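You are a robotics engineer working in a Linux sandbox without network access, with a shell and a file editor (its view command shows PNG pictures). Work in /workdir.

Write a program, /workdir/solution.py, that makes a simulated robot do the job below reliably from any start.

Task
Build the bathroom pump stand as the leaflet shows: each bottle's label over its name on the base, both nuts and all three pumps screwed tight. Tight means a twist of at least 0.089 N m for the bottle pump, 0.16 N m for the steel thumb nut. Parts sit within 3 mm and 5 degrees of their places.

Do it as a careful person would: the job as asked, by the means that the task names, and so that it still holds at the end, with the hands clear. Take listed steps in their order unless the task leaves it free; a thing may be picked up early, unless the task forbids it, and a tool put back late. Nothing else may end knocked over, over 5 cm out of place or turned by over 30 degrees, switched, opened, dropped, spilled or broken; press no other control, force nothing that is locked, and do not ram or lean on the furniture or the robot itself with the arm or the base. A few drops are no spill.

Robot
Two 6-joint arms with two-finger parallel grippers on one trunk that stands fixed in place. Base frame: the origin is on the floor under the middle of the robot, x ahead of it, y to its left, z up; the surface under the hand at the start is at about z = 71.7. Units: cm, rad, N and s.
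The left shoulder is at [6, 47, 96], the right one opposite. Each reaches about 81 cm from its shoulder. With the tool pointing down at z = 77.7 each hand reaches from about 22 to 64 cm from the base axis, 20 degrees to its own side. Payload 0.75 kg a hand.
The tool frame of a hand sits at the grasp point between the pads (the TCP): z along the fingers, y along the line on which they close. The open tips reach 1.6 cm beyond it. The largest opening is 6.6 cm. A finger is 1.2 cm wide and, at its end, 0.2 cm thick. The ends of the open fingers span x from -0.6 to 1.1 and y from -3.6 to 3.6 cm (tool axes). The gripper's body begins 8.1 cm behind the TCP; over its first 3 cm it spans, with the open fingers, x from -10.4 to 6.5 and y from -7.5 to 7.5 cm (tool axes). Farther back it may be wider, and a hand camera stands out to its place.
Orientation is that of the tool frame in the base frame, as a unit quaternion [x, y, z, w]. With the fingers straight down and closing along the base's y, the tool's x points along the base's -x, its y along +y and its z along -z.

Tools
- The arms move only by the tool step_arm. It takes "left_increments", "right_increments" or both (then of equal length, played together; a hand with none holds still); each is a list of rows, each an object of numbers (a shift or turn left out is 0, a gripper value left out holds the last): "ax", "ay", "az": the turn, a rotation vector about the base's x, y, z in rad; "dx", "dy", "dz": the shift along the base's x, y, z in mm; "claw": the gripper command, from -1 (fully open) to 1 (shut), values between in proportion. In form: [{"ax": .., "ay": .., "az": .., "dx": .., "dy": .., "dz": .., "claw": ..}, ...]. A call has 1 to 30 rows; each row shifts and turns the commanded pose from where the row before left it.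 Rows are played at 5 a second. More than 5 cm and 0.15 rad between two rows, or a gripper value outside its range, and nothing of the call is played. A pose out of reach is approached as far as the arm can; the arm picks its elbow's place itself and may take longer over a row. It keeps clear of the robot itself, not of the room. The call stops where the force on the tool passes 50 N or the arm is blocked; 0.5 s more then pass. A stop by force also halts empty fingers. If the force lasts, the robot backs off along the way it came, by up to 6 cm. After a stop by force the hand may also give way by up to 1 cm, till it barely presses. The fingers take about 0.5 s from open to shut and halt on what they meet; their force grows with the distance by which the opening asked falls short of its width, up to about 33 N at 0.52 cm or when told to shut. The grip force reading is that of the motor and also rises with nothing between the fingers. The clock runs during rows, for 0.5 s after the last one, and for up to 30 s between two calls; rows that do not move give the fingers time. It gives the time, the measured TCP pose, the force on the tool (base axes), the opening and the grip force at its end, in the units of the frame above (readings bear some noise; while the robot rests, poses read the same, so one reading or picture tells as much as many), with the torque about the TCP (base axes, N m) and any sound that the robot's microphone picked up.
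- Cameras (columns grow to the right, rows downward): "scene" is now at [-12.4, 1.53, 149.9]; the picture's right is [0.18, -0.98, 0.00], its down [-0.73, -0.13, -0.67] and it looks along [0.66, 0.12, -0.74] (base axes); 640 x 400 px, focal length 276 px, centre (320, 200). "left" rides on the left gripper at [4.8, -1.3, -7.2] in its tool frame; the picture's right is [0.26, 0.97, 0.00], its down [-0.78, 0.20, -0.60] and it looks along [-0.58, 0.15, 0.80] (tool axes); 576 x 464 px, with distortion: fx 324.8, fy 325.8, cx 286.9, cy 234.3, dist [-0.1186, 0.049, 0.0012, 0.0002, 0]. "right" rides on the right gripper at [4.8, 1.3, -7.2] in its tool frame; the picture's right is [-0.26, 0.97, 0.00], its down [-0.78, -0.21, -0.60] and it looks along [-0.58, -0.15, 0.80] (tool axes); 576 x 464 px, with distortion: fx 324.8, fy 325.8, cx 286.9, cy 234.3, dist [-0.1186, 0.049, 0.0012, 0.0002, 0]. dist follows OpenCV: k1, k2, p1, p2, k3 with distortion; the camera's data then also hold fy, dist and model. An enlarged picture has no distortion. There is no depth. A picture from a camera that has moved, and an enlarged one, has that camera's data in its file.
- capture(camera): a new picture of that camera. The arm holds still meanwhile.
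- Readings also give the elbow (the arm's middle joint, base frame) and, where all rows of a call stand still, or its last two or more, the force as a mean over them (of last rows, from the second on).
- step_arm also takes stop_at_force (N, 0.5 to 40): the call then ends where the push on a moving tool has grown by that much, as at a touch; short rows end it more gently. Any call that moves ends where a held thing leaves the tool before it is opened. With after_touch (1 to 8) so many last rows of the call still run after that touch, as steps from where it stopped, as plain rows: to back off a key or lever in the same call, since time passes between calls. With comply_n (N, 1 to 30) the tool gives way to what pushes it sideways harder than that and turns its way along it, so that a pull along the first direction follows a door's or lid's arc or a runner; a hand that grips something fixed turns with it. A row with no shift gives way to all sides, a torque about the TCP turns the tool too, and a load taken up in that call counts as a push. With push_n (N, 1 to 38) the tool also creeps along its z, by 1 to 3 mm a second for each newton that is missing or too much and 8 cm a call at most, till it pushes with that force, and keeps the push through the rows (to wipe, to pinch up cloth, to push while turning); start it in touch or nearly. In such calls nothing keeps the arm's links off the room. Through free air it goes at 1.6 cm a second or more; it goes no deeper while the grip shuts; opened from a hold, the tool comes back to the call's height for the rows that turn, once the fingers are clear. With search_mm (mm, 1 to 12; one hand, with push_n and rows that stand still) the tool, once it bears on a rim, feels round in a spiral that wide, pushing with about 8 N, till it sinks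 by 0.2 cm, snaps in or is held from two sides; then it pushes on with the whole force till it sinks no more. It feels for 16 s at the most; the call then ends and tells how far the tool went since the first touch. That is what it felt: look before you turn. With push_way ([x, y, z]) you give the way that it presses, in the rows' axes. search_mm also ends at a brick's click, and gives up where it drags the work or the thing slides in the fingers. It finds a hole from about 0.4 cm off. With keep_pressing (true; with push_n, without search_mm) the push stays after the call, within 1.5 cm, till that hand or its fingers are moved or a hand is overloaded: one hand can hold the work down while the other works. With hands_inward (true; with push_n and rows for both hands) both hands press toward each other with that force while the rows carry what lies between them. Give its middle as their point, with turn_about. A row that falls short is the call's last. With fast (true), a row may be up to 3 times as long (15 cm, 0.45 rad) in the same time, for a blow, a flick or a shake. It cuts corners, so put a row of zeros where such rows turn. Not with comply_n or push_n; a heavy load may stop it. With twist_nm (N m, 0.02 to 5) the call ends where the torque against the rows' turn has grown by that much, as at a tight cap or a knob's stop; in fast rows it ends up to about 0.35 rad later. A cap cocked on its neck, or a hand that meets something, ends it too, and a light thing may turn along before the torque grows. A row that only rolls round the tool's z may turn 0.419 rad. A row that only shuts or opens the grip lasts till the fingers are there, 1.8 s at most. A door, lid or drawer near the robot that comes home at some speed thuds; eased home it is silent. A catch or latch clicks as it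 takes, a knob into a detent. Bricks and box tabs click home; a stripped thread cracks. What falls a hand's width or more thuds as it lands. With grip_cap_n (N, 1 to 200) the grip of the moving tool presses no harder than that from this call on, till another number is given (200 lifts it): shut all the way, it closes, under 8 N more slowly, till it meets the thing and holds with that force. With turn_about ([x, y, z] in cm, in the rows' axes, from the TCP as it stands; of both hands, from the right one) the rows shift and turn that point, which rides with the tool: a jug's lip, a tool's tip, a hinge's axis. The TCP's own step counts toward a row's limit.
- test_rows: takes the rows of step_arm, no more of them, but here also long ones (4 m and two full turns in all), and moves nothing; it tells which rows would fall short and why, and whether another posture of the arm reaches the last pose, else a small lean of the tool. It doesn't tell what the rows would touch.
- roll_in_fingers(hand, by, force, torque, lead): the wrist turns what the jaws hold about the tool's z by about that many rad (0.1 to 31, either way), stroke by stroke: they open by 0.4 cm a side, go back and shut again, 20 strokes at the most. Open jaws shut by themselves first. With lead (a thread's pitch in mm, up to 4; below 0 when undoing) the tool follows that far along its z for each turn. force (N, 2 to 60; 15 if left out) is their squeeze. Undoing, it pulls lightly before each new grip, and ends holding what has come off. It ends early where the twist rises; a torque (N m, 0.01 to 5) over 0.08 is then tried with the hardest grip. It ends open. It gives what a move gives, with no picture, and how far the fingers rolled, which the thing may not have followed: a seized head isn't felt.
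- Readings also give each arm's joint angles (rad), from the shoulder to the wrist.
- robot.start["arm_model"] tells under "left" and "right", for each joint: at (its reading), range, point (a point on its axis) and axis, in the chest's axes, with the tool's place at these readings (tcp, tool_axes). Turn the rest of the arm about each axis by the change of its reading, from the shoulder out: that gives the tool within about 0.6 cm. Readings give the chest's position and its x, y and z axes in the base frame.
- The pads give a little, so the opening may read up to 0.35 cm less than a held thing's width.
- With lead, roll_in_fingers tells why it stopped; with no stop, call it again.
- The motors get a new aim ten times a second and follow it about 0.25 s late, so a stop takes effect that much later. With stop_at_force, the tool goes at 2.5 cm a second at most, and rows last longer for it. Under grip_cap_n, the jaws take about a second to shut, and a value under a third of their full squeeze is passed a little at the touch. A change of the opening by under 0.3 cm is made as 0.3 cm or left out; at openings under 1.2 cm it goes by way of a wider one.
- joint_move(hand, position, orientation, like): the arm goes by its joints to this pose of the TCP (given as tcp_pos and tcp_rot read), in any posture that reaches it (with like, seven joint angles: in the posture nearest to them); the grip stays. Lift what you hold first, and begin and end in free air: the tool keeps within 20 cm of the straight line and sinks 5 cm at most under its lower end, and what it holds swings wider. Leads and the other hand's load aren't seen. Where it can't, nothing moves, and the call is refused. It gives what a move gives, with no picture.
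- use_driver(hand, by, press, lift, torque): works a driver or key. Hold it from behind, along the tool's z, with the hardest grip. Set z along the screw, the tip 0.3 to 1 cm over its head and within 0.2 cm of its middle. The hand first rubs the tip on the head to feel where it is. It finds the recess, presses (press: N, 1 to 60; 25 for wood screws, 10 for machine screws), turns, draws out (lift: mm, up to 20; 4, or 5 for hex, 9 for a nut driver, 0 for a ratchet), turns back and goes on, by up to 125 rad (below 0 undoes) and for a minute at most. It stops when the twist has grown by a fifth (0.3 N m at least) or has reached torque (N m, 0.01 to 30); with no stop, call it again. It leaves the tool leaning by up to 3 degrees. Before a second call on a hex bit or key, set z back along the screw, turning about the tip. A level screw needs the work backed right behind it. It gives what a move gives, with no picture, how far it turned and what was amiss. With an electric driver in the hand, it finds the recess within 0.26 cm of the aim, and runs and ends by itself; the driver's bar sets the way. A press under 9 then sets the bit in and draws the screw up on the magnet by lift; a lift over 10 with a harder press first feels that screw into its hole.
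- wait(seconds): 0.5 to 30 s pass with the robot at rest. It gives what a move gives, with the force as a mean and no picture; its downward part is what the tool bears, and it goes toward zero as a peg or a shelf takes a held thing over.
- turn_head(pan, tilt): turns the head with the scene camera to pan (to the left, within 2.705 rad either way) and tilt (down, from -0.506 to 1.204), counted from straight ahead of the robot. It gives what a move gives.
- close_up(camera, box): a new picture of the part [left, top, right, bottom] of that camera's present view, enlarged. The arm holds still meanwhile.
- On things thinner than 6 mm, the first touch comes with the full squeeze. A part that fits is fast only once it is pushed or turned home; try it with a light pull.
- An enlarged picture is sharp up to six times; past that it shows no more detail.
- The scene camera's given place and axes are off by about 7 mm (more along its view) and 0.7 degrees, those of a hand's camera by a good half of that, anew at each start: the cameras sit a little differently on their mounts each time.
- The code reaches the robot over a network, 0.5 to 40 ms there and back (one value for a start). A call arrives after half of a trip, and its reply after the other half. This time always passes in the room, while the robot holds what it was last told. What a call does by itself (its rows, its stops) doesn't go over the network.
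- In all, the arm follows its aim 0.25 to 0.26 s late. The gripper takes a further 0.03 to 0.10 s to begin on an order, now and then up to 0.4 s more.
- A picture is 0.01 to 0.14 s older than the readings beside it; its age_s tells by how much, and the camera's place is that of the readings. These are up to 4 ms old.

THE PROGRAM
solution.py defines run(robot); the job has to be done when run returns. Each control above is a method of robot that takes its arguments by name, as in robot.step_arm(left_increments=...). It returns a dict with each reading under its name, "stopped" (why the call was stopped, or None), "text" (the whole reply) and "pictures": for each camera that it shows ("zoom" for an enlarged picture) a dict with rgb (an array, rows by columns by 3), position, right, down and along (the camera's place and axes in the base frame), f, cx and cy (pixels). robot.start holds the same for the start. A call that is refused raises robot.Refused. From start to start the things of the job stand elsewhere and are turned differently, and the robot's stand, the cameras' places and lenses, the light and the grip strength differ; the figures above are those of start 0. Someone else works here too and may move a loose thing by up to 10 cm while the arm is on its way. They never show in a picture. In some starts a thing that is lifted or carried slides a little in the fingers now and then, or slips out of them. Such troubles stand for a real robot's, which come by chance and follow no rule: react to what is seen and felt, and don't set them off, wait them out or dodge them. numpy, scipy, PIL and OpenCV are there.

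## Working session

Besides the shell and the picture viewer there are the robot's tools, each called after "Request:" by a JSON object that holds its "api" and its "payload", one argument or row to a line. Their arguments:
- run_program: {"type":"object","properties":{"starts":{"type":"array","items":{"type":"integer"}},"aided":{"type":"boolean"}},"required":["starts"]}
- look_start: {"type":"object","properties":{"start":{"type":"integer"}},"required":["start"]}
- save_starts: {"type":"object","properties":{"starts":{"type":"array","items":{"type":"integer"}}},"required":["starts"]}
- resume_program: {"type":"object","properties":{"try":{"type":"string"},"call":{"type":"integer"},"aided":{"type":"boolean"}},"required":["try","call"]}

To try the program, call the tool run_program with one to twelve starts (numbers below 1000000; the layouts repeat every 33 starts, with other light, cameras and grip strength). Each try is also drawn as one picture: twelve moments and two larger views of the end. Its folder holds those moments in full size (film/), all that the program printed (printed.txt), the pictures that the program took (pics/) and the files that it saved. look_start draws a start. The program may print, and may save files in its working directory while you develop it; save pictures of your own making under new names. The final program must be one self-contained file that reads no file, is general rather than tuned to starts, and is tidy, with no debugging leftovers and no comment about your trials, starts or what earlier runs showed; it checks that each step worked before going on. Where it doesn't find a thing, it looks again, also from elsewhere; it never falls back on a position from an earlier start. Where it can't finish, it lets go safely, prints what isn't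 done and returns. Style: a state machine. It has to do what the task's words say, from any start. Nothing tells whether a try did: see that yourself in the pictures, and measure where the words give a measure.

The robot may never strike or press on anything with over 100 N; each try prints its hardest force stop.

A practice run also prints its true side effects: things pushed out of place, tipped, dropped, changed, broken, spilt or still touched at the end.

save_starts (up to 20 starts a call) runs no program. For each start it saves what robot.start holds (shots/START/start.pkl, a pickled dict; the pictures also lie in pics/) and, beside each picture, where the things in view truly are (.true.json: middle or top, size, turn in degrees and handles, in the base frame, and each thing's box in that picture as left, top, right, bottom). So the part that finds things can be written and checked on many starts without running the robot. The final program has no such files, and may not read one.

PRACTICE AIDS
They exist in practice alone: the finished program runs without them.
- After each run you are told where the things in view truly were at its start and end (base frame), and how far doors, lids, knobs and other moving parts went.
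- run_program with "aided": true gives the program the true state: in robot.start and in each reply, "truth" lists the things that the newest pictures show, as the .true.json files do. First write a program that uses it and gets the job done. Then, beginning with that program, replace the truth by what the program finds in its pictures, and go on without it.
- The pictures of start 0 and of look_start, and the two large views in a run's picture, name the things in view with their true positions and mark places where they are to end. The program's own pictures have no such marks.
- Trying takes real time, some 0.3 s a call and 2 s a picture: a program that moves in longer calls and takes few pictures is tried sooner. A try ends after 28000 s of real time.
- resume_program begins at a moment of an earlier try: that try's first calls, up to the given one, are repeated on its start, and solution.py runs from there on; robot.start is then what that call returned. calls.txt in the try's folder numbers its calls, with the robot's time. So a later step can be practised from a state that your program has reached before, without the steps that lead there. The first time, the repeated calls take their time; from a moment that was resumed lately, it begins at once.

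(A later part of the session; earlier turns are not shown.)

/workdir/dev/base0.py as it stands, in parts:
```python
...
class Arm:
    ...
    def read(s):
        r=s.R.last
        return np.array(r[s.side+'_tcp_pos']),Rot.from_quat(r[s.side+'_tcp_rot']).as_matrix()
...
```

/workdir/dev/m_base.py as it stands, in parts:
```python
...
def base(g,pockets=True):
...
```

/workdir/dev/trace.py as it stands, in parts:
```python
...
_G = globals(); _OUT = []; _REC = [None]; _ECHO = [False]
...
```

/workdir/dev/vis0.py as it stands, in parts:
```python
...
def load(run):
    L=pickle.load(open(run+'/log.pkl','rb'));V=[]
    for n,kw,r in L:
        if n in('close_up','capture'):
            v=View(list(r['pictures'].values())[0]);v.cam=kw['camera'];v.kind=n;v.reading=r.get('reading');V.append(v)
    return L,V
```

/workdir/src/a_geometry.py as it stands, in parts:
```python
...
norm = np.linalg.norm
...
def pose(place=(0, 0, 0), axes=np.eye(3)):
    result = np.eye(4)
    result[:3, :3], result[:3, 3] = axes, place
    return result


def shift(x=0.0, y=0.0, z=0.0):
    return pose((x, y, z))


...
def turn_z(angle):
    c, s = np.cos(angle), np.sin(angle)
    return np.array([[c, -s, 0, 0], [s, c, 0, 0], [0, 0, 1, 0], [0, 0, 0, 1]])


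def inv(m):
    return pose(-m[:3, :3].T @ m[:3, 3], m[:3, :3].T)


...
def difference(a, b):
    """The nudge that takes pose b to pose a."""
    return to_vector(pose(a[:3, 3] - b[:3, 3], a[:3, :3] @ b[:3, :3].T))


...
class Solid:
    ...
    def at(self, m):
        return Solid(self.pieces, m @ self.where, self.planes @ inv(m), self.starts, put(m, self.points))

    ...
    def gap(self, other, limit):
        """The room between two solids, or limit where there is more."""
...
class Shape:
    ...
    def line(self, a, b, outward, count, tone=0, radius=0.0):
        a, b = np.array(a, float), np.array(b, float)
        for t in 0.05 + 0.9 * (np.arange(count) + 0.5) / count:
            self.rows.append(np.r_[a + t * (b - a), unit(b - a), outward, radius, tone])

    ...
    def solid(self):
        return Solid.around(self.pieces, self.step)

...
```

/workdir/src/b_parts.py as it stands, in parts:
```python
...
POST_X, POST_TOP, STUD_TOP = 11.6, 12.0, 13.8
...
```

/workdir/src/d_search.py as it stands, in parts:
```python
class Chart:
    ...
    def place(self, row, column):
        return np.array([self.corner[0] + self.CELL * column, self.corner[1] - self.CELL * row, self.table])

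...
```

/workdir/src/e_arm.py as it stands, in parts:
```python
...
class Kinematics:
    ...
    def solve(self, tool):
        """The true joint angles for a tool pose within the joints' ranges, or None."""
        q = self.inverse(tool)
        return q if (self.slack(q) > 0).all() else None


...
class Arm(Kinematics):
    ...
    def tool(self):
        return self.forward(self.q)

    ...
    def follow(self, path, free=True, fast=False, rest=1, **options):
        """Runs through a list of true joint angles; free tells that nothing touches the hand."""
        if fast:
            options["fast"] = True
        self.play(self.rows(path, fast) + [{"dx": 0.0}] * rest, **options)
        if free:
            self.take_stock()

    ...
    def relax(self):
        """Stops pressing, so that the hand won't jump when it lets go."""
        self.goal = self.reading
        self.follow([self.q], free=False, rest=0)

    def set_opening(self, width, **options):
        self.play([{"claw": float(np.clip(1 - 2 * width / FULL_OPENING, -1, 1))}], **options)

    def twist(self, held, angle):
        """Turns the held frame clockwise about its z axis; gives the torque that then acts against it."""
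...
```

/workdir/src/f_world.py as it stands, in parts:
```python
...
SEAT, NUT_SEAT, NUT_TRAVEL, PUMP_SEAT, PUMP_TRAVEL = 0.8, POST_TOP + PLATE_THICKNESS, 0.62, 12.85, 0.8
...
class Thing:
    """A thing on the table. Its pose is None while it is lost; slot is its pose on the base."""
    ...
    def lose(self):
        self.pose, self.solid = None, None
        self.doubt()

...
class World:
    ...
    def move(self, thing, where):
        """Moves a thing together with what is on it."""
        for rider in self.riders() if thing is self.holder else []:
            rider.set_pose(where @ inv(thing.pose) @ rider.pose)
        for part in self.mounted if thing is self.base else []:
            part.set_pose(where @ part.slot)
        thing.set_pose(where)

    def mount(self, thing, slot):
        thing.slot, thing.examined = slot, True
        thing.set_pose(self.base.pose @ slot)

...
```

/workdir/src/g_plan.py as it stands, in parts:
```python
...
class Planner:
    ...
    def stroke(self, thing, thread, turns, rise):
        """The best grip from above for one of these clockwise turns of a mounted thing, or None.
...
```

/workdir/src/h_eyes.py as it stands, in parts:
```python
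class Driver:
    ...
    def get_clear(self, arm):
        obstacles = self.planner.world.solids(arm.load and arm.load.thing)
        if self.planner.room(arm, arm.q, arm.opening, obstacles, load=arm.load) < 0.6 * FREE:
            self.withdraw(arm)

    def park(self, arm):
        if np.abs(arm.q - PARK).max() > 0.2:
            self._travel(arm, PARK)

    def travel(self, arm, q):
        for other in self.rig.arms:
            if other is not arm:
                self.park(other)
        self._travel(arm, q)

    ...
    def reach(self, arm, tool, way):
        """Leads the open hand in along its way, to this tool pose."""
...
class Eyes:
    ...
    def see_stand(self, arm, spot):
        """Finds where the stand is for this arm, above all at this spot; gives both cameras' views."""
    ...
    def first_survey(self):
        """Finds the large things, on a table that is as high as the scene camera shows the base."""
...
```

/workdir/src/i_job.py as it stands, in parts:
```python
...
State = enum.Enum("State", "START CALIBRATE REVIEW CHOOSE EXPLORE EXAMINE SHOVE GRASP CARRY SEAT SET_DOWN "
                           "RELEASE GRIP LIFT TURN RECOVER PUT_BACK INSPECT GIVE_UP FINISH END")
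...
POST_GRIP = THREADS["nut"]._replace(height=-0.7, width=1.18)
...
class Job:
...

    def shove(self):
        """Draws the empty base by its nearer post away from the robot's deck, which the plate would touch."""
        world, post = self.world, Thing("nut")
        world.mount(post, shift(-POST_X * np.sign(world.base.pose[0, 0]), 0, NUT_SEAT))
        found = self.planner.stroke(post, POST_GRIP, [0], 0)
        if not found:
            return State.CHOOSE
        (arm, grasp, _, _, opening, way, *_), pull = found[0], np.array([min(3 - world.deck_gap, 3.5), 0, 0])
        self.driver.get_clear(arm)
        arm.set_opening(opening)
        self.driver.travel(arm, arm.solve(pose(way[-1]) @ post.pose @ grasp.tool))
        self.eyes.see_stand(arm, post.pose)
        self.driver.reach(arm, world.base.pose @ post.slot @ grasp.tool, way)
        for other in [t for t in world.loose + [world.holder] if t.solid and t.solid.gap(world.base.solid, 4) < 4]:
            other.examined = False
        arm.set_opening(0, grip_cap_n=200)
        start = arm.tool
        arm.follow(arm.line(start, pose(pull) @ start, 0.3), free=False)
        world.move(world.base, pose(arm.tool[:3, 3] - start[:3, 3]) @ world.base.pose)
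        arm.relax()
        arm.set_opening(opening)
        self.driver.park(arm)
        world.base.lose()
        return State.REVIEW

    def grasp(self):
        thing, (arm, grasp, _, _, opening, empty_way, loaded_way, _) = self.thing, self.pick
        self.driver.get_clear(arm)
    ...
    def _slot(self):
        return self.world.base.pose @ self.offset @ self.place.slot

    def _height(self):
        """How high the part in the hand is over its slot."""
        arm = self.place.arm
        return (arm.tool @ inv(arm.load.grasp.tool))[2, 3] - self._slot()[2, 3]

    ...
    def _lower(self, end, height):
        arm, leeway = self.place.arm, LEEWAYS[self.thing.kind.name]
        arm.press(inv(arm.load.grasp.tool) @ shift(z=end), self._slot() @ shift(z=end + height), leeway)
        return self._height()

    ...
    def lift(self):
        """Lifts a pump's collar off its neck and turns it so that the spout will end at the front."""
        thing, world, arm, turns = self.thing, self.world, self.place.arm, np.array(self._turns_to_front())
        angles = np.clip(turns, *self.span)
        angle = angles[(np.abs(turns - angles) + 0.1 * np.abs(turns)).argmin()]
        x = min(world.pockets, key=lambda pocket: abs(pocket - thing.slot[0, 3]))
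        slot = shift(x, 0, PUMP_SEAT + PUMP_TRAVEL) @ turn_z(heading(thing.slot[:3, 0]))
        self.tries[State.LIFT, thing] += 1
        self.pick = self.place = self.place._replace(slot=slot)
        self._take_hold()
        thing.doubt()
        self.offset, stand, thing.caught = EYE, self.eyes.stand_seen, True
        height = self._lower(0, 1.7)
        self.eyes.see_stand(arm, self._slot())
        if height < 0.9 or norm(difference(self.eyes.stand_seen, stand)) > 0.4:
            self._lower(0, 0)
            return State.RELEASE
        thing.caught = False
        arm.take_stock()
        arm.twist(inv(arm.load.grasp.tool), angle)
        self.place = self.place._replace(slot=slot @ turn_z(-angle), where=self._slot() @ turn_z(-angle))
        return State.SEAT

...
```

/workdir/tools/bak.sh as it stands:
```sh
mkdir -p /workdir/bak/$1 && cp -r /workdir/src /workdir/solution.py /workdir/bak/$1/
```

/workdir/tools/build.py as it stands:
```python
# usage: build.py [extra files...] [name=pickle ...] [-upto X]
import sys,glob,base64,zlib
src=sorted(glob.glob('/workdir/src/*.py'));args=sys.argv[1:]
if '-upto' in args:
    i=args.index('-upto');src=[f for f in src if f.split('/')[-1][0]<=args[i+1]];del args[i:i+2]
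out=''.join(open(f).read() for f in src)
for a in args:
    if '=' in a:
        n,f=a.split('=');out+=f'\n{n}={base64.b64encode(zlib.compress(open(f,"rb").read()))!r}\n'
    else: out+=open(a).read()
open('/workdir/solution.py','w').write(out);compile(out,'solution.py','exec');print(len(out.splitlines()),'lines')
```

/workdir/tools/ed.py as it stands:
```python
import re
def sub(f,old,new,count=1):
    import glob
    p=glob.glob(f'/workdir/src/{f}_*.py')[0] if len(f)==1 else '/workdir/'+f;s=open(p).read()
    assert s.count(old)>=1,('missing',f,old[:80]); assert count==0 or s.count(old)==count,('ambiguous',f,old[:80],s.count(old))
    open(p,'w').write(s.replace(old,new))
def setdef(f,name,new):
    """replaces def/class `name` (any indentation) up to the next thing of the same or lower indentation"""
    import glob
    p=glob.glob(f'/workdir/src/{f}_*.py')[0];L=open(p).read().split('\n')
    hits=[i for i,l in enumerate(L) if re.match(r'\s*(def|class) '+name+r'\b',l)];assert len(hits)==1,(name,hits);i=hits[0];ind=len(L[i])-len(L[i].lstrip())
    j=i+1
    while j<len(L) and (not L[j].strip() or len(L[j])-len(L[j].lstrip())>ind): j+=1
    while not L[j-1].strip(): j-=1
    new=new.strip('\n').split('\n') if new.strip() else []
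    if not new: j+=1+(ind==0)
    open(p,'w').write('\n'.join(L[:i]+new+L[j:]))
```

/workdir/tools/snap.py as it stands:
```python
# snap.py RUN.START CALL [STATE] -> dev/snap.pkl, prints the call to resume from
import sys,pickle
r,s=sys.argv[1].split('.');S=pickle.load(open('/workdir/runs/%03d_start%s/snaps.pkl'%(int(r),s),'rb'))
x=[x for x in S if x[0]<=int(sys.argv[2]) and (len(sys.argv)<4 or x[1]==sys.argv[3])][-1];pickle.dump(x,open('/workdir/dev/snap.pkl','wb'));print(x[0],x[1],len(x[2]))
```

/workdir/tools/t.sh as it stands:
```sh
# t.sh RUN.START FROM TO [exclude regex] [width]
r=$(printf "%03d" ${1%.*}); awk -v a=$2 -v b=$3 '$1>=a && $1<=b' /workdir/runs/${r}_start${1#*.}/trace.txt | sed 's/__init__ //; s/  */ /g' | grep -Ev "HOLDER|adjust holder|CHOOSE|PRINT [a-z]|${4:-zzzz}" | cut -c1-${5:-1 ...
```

```bash
cd /workdir && python3 - <<'E'
import pickle
s,L=pickle.load(open('runs/041_start48/log.pkl','rb'))
for x in L:
    if x[0] in (112,126): print(x[3]['text'][:900]);print()
E
grep -n "DECK\b" src/*.py; grep -n "def deck_gap" -A8 src/f_world.py; sed -n 1,128p src/e_arm.py
```

```text
clock: 186.1
left_tcp_pos: [18.81, 28.6, 85.04]
left_tcp_rot: [0.019, 1.0, 0.005, -0.005]
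left_wrist_force: [0.0, 0.8, 3.1]
left_wrist_torque: [0.1, 0.01, -0.12]
left_gripper_width: 2.6
left_grip_force: 0.1
left_joint angles: [0.962, -0.136, 0.0, 2.506, 0.003, 0.787, 0.92]
left_elbow: [7.0, 45.52, 126.48]
left hand out of reach, approached as far as the arm can: row 1 (row 1: the arm would meet the robot's body; short by 0.3 cm and 0.0 rad)
right_tcp_pos: [17.75, -59.83, 107.96]
right_tcp_rot: [0.413, 0.91, 0.03, 0.005]
right_wrist_force: [4.1, -3.3, 4.1]
right_wrist_torque: [-0.09, 0.03, -0.09]
right_gripper_width: 6.6
right_grip_force: 0.0
right_joint angles: [-0.897, -0.6, 0.0, 2.046, 0.058, 1.716, -0.038]
right_elbow: [-1.5, -37.61, 124.1]
left joints allow a turn about the tool's z of: [0.0, 0.0]
chest position: [0.01, 0.0, 95.99]
chest axes: [[1.0, 0.0, 0.0], [0.0, 1.0, 0.0], [0.0,

clock: 196.9
left_tcp_pos: [18.84, 28.44, 84.22]
left_tcp_rot: [0.02, 1.0, 0.01, -0.008]
left_wrist_force: [-0.5, -0.9, 4.7]
left_wrist_torque: [0.1, 0.04, -0.09]
left_gripper_width: 2.58
left_grip_force: 0.0
left_joint angles: [0.965, -0.099, 0.0, 2.506, 0.002, 0.759, 0.923]
left_elbow: [7.7, 44.57, 126.39]
left hand out of reach, approached as far as the arm can: row 3 (row 3: the arm would meet the robot's body; short by 0.5 cm and 0.0 rad)
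right_tcp_pos: [17.75, -59.83, 107.96]
right_tcp_rot: [0.413, 0.91, 0.03, 0.005]
right_wrist_force: [4.8, -2.2, 4.9]
right_wrist_torque: [-0.07, 0.02, -0.06]
right_gripper_width: 6.6
right_grip_force: 0.1
right_joint angles: [-0.897, -0.6, 0.0, 2.046, 0.058, 1.716, -0.038]
right_elbow: [-1.5, -37.61, 124.1]
left joints allow a turn about the tool's z of: [0.0, 0.0]
chest position: [0.01, 0.0, 95.99]
chest axes: [[1.0, 0.0, 0.0], [0.0, 1.0, 0.0], [0

src/b_parts.py:173:DECK = Solid.around([box_corners((-25, -64, -36), (17.2, 64, -12.5))]
src/f_world.py:103:        self.table, self.deck, self.rest = 72.0, DECK.at(shift(z=shoulder_height)), None
139:    def deck_gap(self):
140-        """The room between the robot's deck and the plate's place on the stand."""
141-        return PLATE.solid.at(self.base.pose).low[0] - self.deck.high[0]
142-
143-    def riders(self):
144-        """The small parts that lie in the holder and go where it goes."""
145-        small = [t for t in self.nuts + self.pumps if t.solid and self.holder.solid]
146-        return [t for t in small
147-                if (np.abs(put(inv(self.holder.pose) @ t.pose, (0, 0, 0.8)) - 5 * UP) < (10.5, 4.6, 4.2)).all()]


# ---------------------------------------------------------------------------------------------
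# The arms
# ---------------------------------------------------------------------------------------------

UPPER_ARM, FOREARM, HAND_LENGTH = np.array([5.955, 0.0, 30.0]), 30.0, 19.976
JOINT_LOW = np.array([-1.6, -1.3, 0.4, -2.8, 0.22, -2.95])
JOINT_HIGH = np.array([1.9, 1.19, 2.8, 2.8, 2.12, 2.95])
# How far each joint gives way to the weight on it, and how far friction keeps it behind its command.
SAG = np.array([0.0, 0.0093, 0.014, 0.04, 0.03, 0.0])
FRICTION = np.array([0.0045, 0.0025, 0.002, 0.001, 0.0, 0.005])
FRICTION_BY_WEIGHT = np.array([0.0, 0.0057, 0.006, 0.012, 0.0, 0.0])
FLEX = rad([0.0, 0.08, 0.33, 1.0, 0.6, 0.0])
# An arm's errors: its joints' offsets, its camera's place, its mounting, and how much it flexes.
ERROR_SPREAD = np.r_[0.02, 0.012, 0.012, 0.05, 0.05, 0.05, 0.3, 0.3, 0.6, 0.005, 0.005, 0.005,
                     0.4, 0.4, 0.3, 0.005, 0.005, 0.3]
FULL_OPENING = 6.6


def weight_on_joints(q):
    """How strongly the arm's own weight turns each joint."""
    pitch = q[1] + q[2]
    s, c = np.sin(pitch), np.cos(pitch)
    elbow = s + 0.2 * (s * np.cos(q[4]) + c * np.cos(q[3]) * np.sin(q[4]))
    return np.array([0, 1.35 * np.sin(q[1] + 0.196) + elbow, elbow, -0.2 * s * np.sin(q[3]) * np.sin(q[4]),
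                     0.2 * (c * np.sin(q[4]) + s * np.cos(q[3]) * np.cos(q[4])), 0])


class Kinematics:
    """One arm's geometry, and the errors between its readings and where it truly is."""

    def __init__(self, side, start):
        self.side, self.sign = side, -1 if side == "left" else 1
        self.shoulder = np.round(start["chest position"], 1) + (6, -47 * self.sign, 0)
        self.mount = inv(self.tool_reading(start)) @ camera_pose(start["pictures"][side])
        self.set_errors(np.zeros(len(ERROR_SPREAD)))

    def set_errors(self, errors):
        self.errors = errors
        self.root = pose(self.shoulder) @ from_vector(np.r_[errors[12:17], 0])
        self.camera_mount = self.mount @ from_vector(errors[6:12])

    def tool_reading(self, reply):
        axes = Rotation.from_quat(reply[self.side + "_tcp_rot"]).as_matrix()
        return pose(reply[self.side + "_tcp_pos"], axes)

    def frames(self, q, root=None):
        """The poses of shoulder, elbow, wrist and tool."""
        upper = (self.root if root is None else root) @ turn_z(self.sign * q[0]) @ turn_y(q[1])
        elbow = upper @ pose(UPPER_ARM) @ turn_y(q[2])
        wrist = elbow @ shift(z=FOREARM) @ turn_z(self.sign * q[3]) @ turn_y(q[4])
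        return upper, elbow, wrist, wrist @ turn_z(self.sign * q[5]) @ shift(z=HAND_LENGTH)

    def forward(self, q):
        return self.frames(q)[3]

    def nominal(self, reading):
        """The tool's pose as the robot itself reckons it."""
        return self.frames(reading, pose(self.shoulder))[3]

    def jacobian(self, q):
        """The tool's nudge for a turn of each joint."""
        upper, elbow, wrist, tool = self.frames(q)
        axes = np.array([self.sign * UP, upper[:3, 1], elbow[:3, 1], self.sign * elbow[:3, 2], wrist[:3, 1],
                         self.sign * wrist[:3, 2]])
        places = np.array([m[:3, 3] for m in (upper, upper, elbow, wrist, wrist, wrist)])
        return np.c_[np.cross(axes, tool[:3, 3] - places), axes].T

    def joint_reading(self, reply):
        """The joint angles that agree best with all readings of a reply."""
        q = np.delete(reply[self.side + "_joint angles"], 2)
        trust = np.array([0.05, 0.05, 0.05, 0.6, 0.6, 0.6])
        slope = trust[:, None] * self.jacobian(q)
        gap = trust * difference(self.tool_reading(reply), self.nominal(q))
        return q + np.linalg.solve(slope.T @ slope + np.eye(6), slope.T @ gap)

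    def inverse(self, tool):
        """The joint angles for one tool pose or many, elbow up and wrist bent forward; NaN if too far."""
        tool = inv(self.root) @ tool
        x, y, z = np.moveaxis(tool[..., :3, 3] - HAND_LENGTH * tool[..., :3, 2], -1, 0)
        length, bend = norm(UPPER_ARM), np.arctan2(UPPER_ARM[0], UPPER_ARM[2])
        cosine = (x * x + y * y + z * z - length ** 2 - FOREARM ** 2) / (2 * length * FOREARM)
        elbow, waist = np.arccos(np.where(np.abs(cosine) < 1, cosine, np.nan)), np.arctan2(y, x)
        lean = np.arctan2(np.hypot(x, y), z) - np.arctan2(FOREARM * np.sin(elbow), length + FOREARM * cosine)
        cw, sw, cp, sp = (f(angle)[..., None] for angle in (waist, lean + elbow) for f in (np.cos, np.sin))
        outward, w1 = cw * tool[..., 0, :3] + sw * tool[..., 1, :3], cw * tool[..., 1, :3] - sw * tool[..., 0, :3]
        w0, w2 = cp * outward - sp * tool[..., 2, :3], sp * outward + cp * tool[..., 2, :3]
        return np.stack([self.sign * waist, lean - bend, elbow + bend, self.sign * np.arctan2(w1[..., 2], w0[..., 2]),
                         np.arccos(np.clip(w2[..., 2], -1, 1)), self.sign * np.arctan2(w2[..., 1], -w2[..., 0])], -1)

    def offsets(self, reading):
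        return self.errors[:6] + FLEX * (1 + self.errors[17]) * weight_on_joints(reading)

    def true_joints(self, reading):
        return reading + self.offsets(reading)

    def reading_for(self, q):
        return q - self.offsets(q - self.errors[:6])

    def camera(self, q):
        return self.forward(q) @ self.camera_mount

    def slack(self, q):
        """How far each joint is from the end of its range, and the hand's back from the forearm."""
        reading = q - self.errors[:6]
        bend, roll = q[..., 4:5], q[..., 5:]
        folded = 10.4 * np.sin(bend) * -np.cos(roll) - 8.9 * np.cos(bend)
        return np.concatenate([np.minimum(reading - JOINT_LOW, JOINT_HIGH - reading), (12.4 - folded) / 6], -1)

    def strain(self, q, play=0.03):
        """The cost of postures: infinite where a joint has less play left than this."""
        slack = np.nan_to_num(self.slack(q), nan=-1.0)
        cost = (np.clip(1 - slack / 0.25, 0, 1) ** 2).sum(-1) + np.abs(q) @ (0, 0, 0, 0.2, 0, 0.05)
        return np.where((slack > play).all(-1), cost, np.inf)

    def solve(self, tool):
        """The true joint angles for a tool pose within the joints' ranges, or None."""
        q = self.inverse(tool)
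        return q if (self.slack(q) > 0).all() else None


class Mishap(Exception):
    """A step didn't go as planned."""


class Arm(Kinematics):
    """Moves one arm along joint paths, making up for its sag and friction."""
```

```bash
cd /workdir && cat > /tmp/e.py <<'E'
exec(open('/workdir/tools/ed.py').read())
setdef('i','shove','''    def shove(self):
        """Draws the empty base lengthwise, by its farther post, away from the robot's deck."""
        world, post = self.world, Thing("nut")
        side = np.copysign(1, world.base.pose[0, 0])
        world.mount(post, shift(side * POST_X, 0, NUT_SEAT))
        found = self.planner.stroke(post, POST_GRIP, [0], 0)
        if not found:
            return State.CHOOSE
        (arm, grasp, _, _, opening, way, *_), along = found[0], side * world.base.pose[:3, 0]
        pull = along * min((2.3 - world.deck_gap) / max(along[0], 0.1), 6)
        self.driver.get_clear(arm)
        arm.set_opening(opening)
        self.driver.travel(arm, arm.solve(pose(way[-1]) @ post.pose @ grasp.tool))
        self.eyes.see_stand(arm, post.pose)
        self.driver.reach(arm, world.base.pose @ post.slot @ grasp.tool, way)
        for other in [t for t in world.loose + [world.holder] if t.solid and t.solid.gap(world.base.solid, 7) < 7]:
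            other.examined = False
        arm.set_opening(0, grip_cap_n=200)
        start = arm.tool
        arm.follow(arm.line(start, pose(pull) @ start, 0.3), free=False)
        world.move(world.base, pose(arm.tool[:3, 3] - start[:3, 3]) @ world.base.pose)
        arm.relax()
        arm.set_opening(opening)
        self.driver.park(arm)
        world.base.lose()
        return State.REVIEW
''')
sub('i','''        height = self._lower(0, 1.7)
        self.eyes.see_stand(arm, self._slot())
        if height < 0.9 or norm(difference(self.eyes.stand_seen, stand)) > 0.4:
''','''        held, eased = inv(arm.load.grasp.tool), 0.0
        while self._lower(0, 1.7) < 0.9 and eased < 0.3:
            arm.twist(held, -0.12)
            eased += 0.12
            self.place = self.place._replace(slot=slot @ turn_z(eased))
        self.eyes.see_stand(arm, self._slot())
        if self._height() < 0.9 or not eased and norm(difference(self.eyes.stand_seen, stand)) > 0.4:
''')
sub('i','''        arm.twist(inv(arm.load.grasp.tool), angle)
''','''        arm.twist(held, angle + eased)
''')
E
python3 /tmp/e.py; python3 tools/snap.py 41.49 944 LIFT; python3 tools/build.py SNAP=dev/snap.pkl dev/trace.py
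```

```text
944 LIFT 149055
3039 lines
```

Request:
{"api": "resume_program", "payload": {
  "try": "041_start49",
  "call": 944,
  "aided": true
}}

```text
start 49: the program ran to its end; ended at 1152 s after 144 calls; force stops 0; side effects: none; picture: runs/042_start49/film.png
truly, at the start (base frame, cm): pump stand base middle [25.7, 12.7, 79.2], turned -114.0 degrees; square shampoo bottle middle [23.1, 62.2, 79.0], turned -80.0 degrees; square conditioner bottle middle [34.5, 36.1, 79.0], turned -70.0 degrees; square body wash bottle middle [47.1, 57.3, 79.0], turned -17.0 degrees; collar plate middle [49.7, 18.0, 74.1], turned -81.0 degrees; bottle pump middle [34.3, -23.0, 73.8], turned 52.0 degrees; bottle pump middle [60.1, -14.2, 73.8], turned -153.0 degrees; bottle pump middle [35.1, -11.9, 73.8], turned 179.0 degrees; steel thumb nut middle [36.2, -39.8, 73.0], turned -71.0 degrees; wooden plate rest middle [49.7, 18.0, 73.1], turned -81.0 degrees; pump stand leaflet middle [69.9, 18.7, 85.6], turned -82.0 degrees; wooden pump holder middle [52.0, -17.2, 77.7], turned -78.0 degrees
truly, at the end (base frame, cm): pump stand base middle [25.4, 12.9, 79.2], turned -112.0 degrees; square shampoo bottle middle [27.7, 18.6, 79.8], turned -113.0 degrees; square conditioner bottle middle [25.4, 12.9, 79.8], turned -112.0 degrees; square body wash bottle middle [23.1, 7.1, 79.8], turned -113.0 degrees; collar plate middle [25.3, 12.9, 84.6], turned -112.0 degrees; bottle pump middle [22.5, 7.3, 82.5], turned -111.0 degrees; bottle pump middle [27.1, 18.9, 82.5], turned -114.0 degrees; bottle pump middle [24.8, 13.1, 82.5], turned -111.0 degrees; steel thumb nut middle [29.7, 23.5, 85.5], turned 97.0 degrees; steel thumb nut middle [21.2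, 2.2, 85.5], turned 120.0 degrees
calls 1088 clock 1152 cpu 12 mishaps 0 PRINT The pump stand is built.
```

```bash
cd /workdir && sh tools/t.sh 42.49 944 975 'fit<' 200 | head -40
```

```text
 944 1016 LIFT pump2
 945 1017 set_opening left 0.0 -> 2.92 grip32.5 
 946 1019 press miss d[-0.47 0.48 -1.37|1.5 1.3 -0.3] F[-0.9, -2.9, -21.9] 
 946 1019 lower to 1.70 at 0.33 
 947 1020 twist -0.12 torque -0.07 z86.81 
 948 1021 press miss d[-0.23 0.30 -0.52|0.9 0.4 -0.2] F[-0.8, 1.0, -5.9] 
 948 1021 lower to 1.70 at 1.18 
 950 1021 see_stand (25.79,12.63,72.32 y-112.1 t0.0) ERR[ 0.39 -0.27 0.02] y-112 t0 drift[-0.01 0.01 -0. ] -0.10 
 951 1023 twist 2.52 torque 0.13 z87.72 
 951 1023 SEAT pump2
 953 1023 see_stand (25.84,12.60,72.33 y-112.0 t0.0) ERR[ 0.44 -0.3 0.03] y-112 t0 drift[ 0.05 -0.02 0.01] -0.03 
 956 1025 see_load (28.53,18.30,88.24 y-110.1 t2.1) ERR[ 0.65 -0.23 0.07] y-110 t2 open2.92 
 958 1025 see_stand (25.86,12.59,72.36 y-112.1 t0.0) ERR[ 0.46 -0.31 0.06] y-112 t0 drift[ 0.07 -0.03 0.04] -0.04 
 959 1026 steer 1 steps, miss d[0.05 -0.03 0.02|-0.1 0.3 0.1] 
 960 1028 press miss d[0.12 -0.06 0.41|-0.3 -0.2 0.2] F[2.4, -0.6, 12.6] 
 960 1028 lower to -0.30 at 0.11 
 960 1028 RELEASE pump2
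 965 1031 see_stand (25.87,12.60,72.36 y-112.1 t0.0) ERR[ 0.47 -0.3 0.06] y-112 t0 drift[ 0.07 -0.03 0.04] -0.07 
 965 1031 fit_mounted pump2 (-6.20,0.09,13.73 y2.1 t0.6) TRUE z13.7 y2 t0 
 965 1031 GRIP pump2
 965 1031 stroke pump2 l w3.0 t0 o1.4 c0.0 slot-6 [-2.4 3.4] for [6.28] 
 968 1035 see_stand (25.77,12.57,72.32 y-112.2 t0.0) ERR[ 0.37 -0.33 0.02] y-112 t0 drift[-0.03 -0.06 -0. ] -0.14 
 968 1035 fit_mounted pump2 (-6.16,0.03,13.70 y1.3 t1.1) TRUE z13.7 y2 t0 
 969 1037 twist 0.10 torque 0.10 z95.25 
 970 1037 twist 0.10 torque 0.08 z95.26 
 971 1038 twist 0.10 torque 0.11 z95.24 
 972 1039 twist 0.10 torque 0.09 z95.24 
 973 1040 twist -0.10 torque -0.11 z95.25 
 974 1040 twist -0.10 torque -0.12 z95.25 
 975 1041 twist -0.10 torque -0.07 z95.25 
```

```bash
cd /workdir
sh tools/bak.sh i; python3 tools/build.py dev/trace.py; cat > /tmp/a.py <<'E'
exec(open('/workdir/dev/f_4.py').read()); _G['_dump']=lambda j:0
_ECHO[0]=False
import time
for r in '41.36 41.35 41.48'.split():
    job,name=at(r,(4,'CALIBRATE')); E,W=job.eyes,job.world
    t=time.time();E.first_survey();print(time.time()-t,W.table,[(x.name,x.pose is not None) for x in W.things][:7])
E
python3 /tmp/a.py 2>&1 | tail
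```

```text
3037 lines
3.4198453426361084 74.17484348676642 [('leaflet', True), ('holder', True), ('base', True), ('body wash bottle', True), ('conditioner bottle', True), ('shampoo bottle', True), ('plate', True)]
3.438020944595337 69.98521507087001 [('leaflet', True), ('holder', True), ('base', True), ('body wash bottle', True), ('conditioner bottle', True), ('shampoo bottle', True), ('plate', True)]
4.424075365066528 69.73131566153137 [('leaflet', True), ('holder', True), ('base', True), ('body wash bottle', True), ('conditioner bottle', True), ('shampoo bottle', True), ('plate', True)]
```

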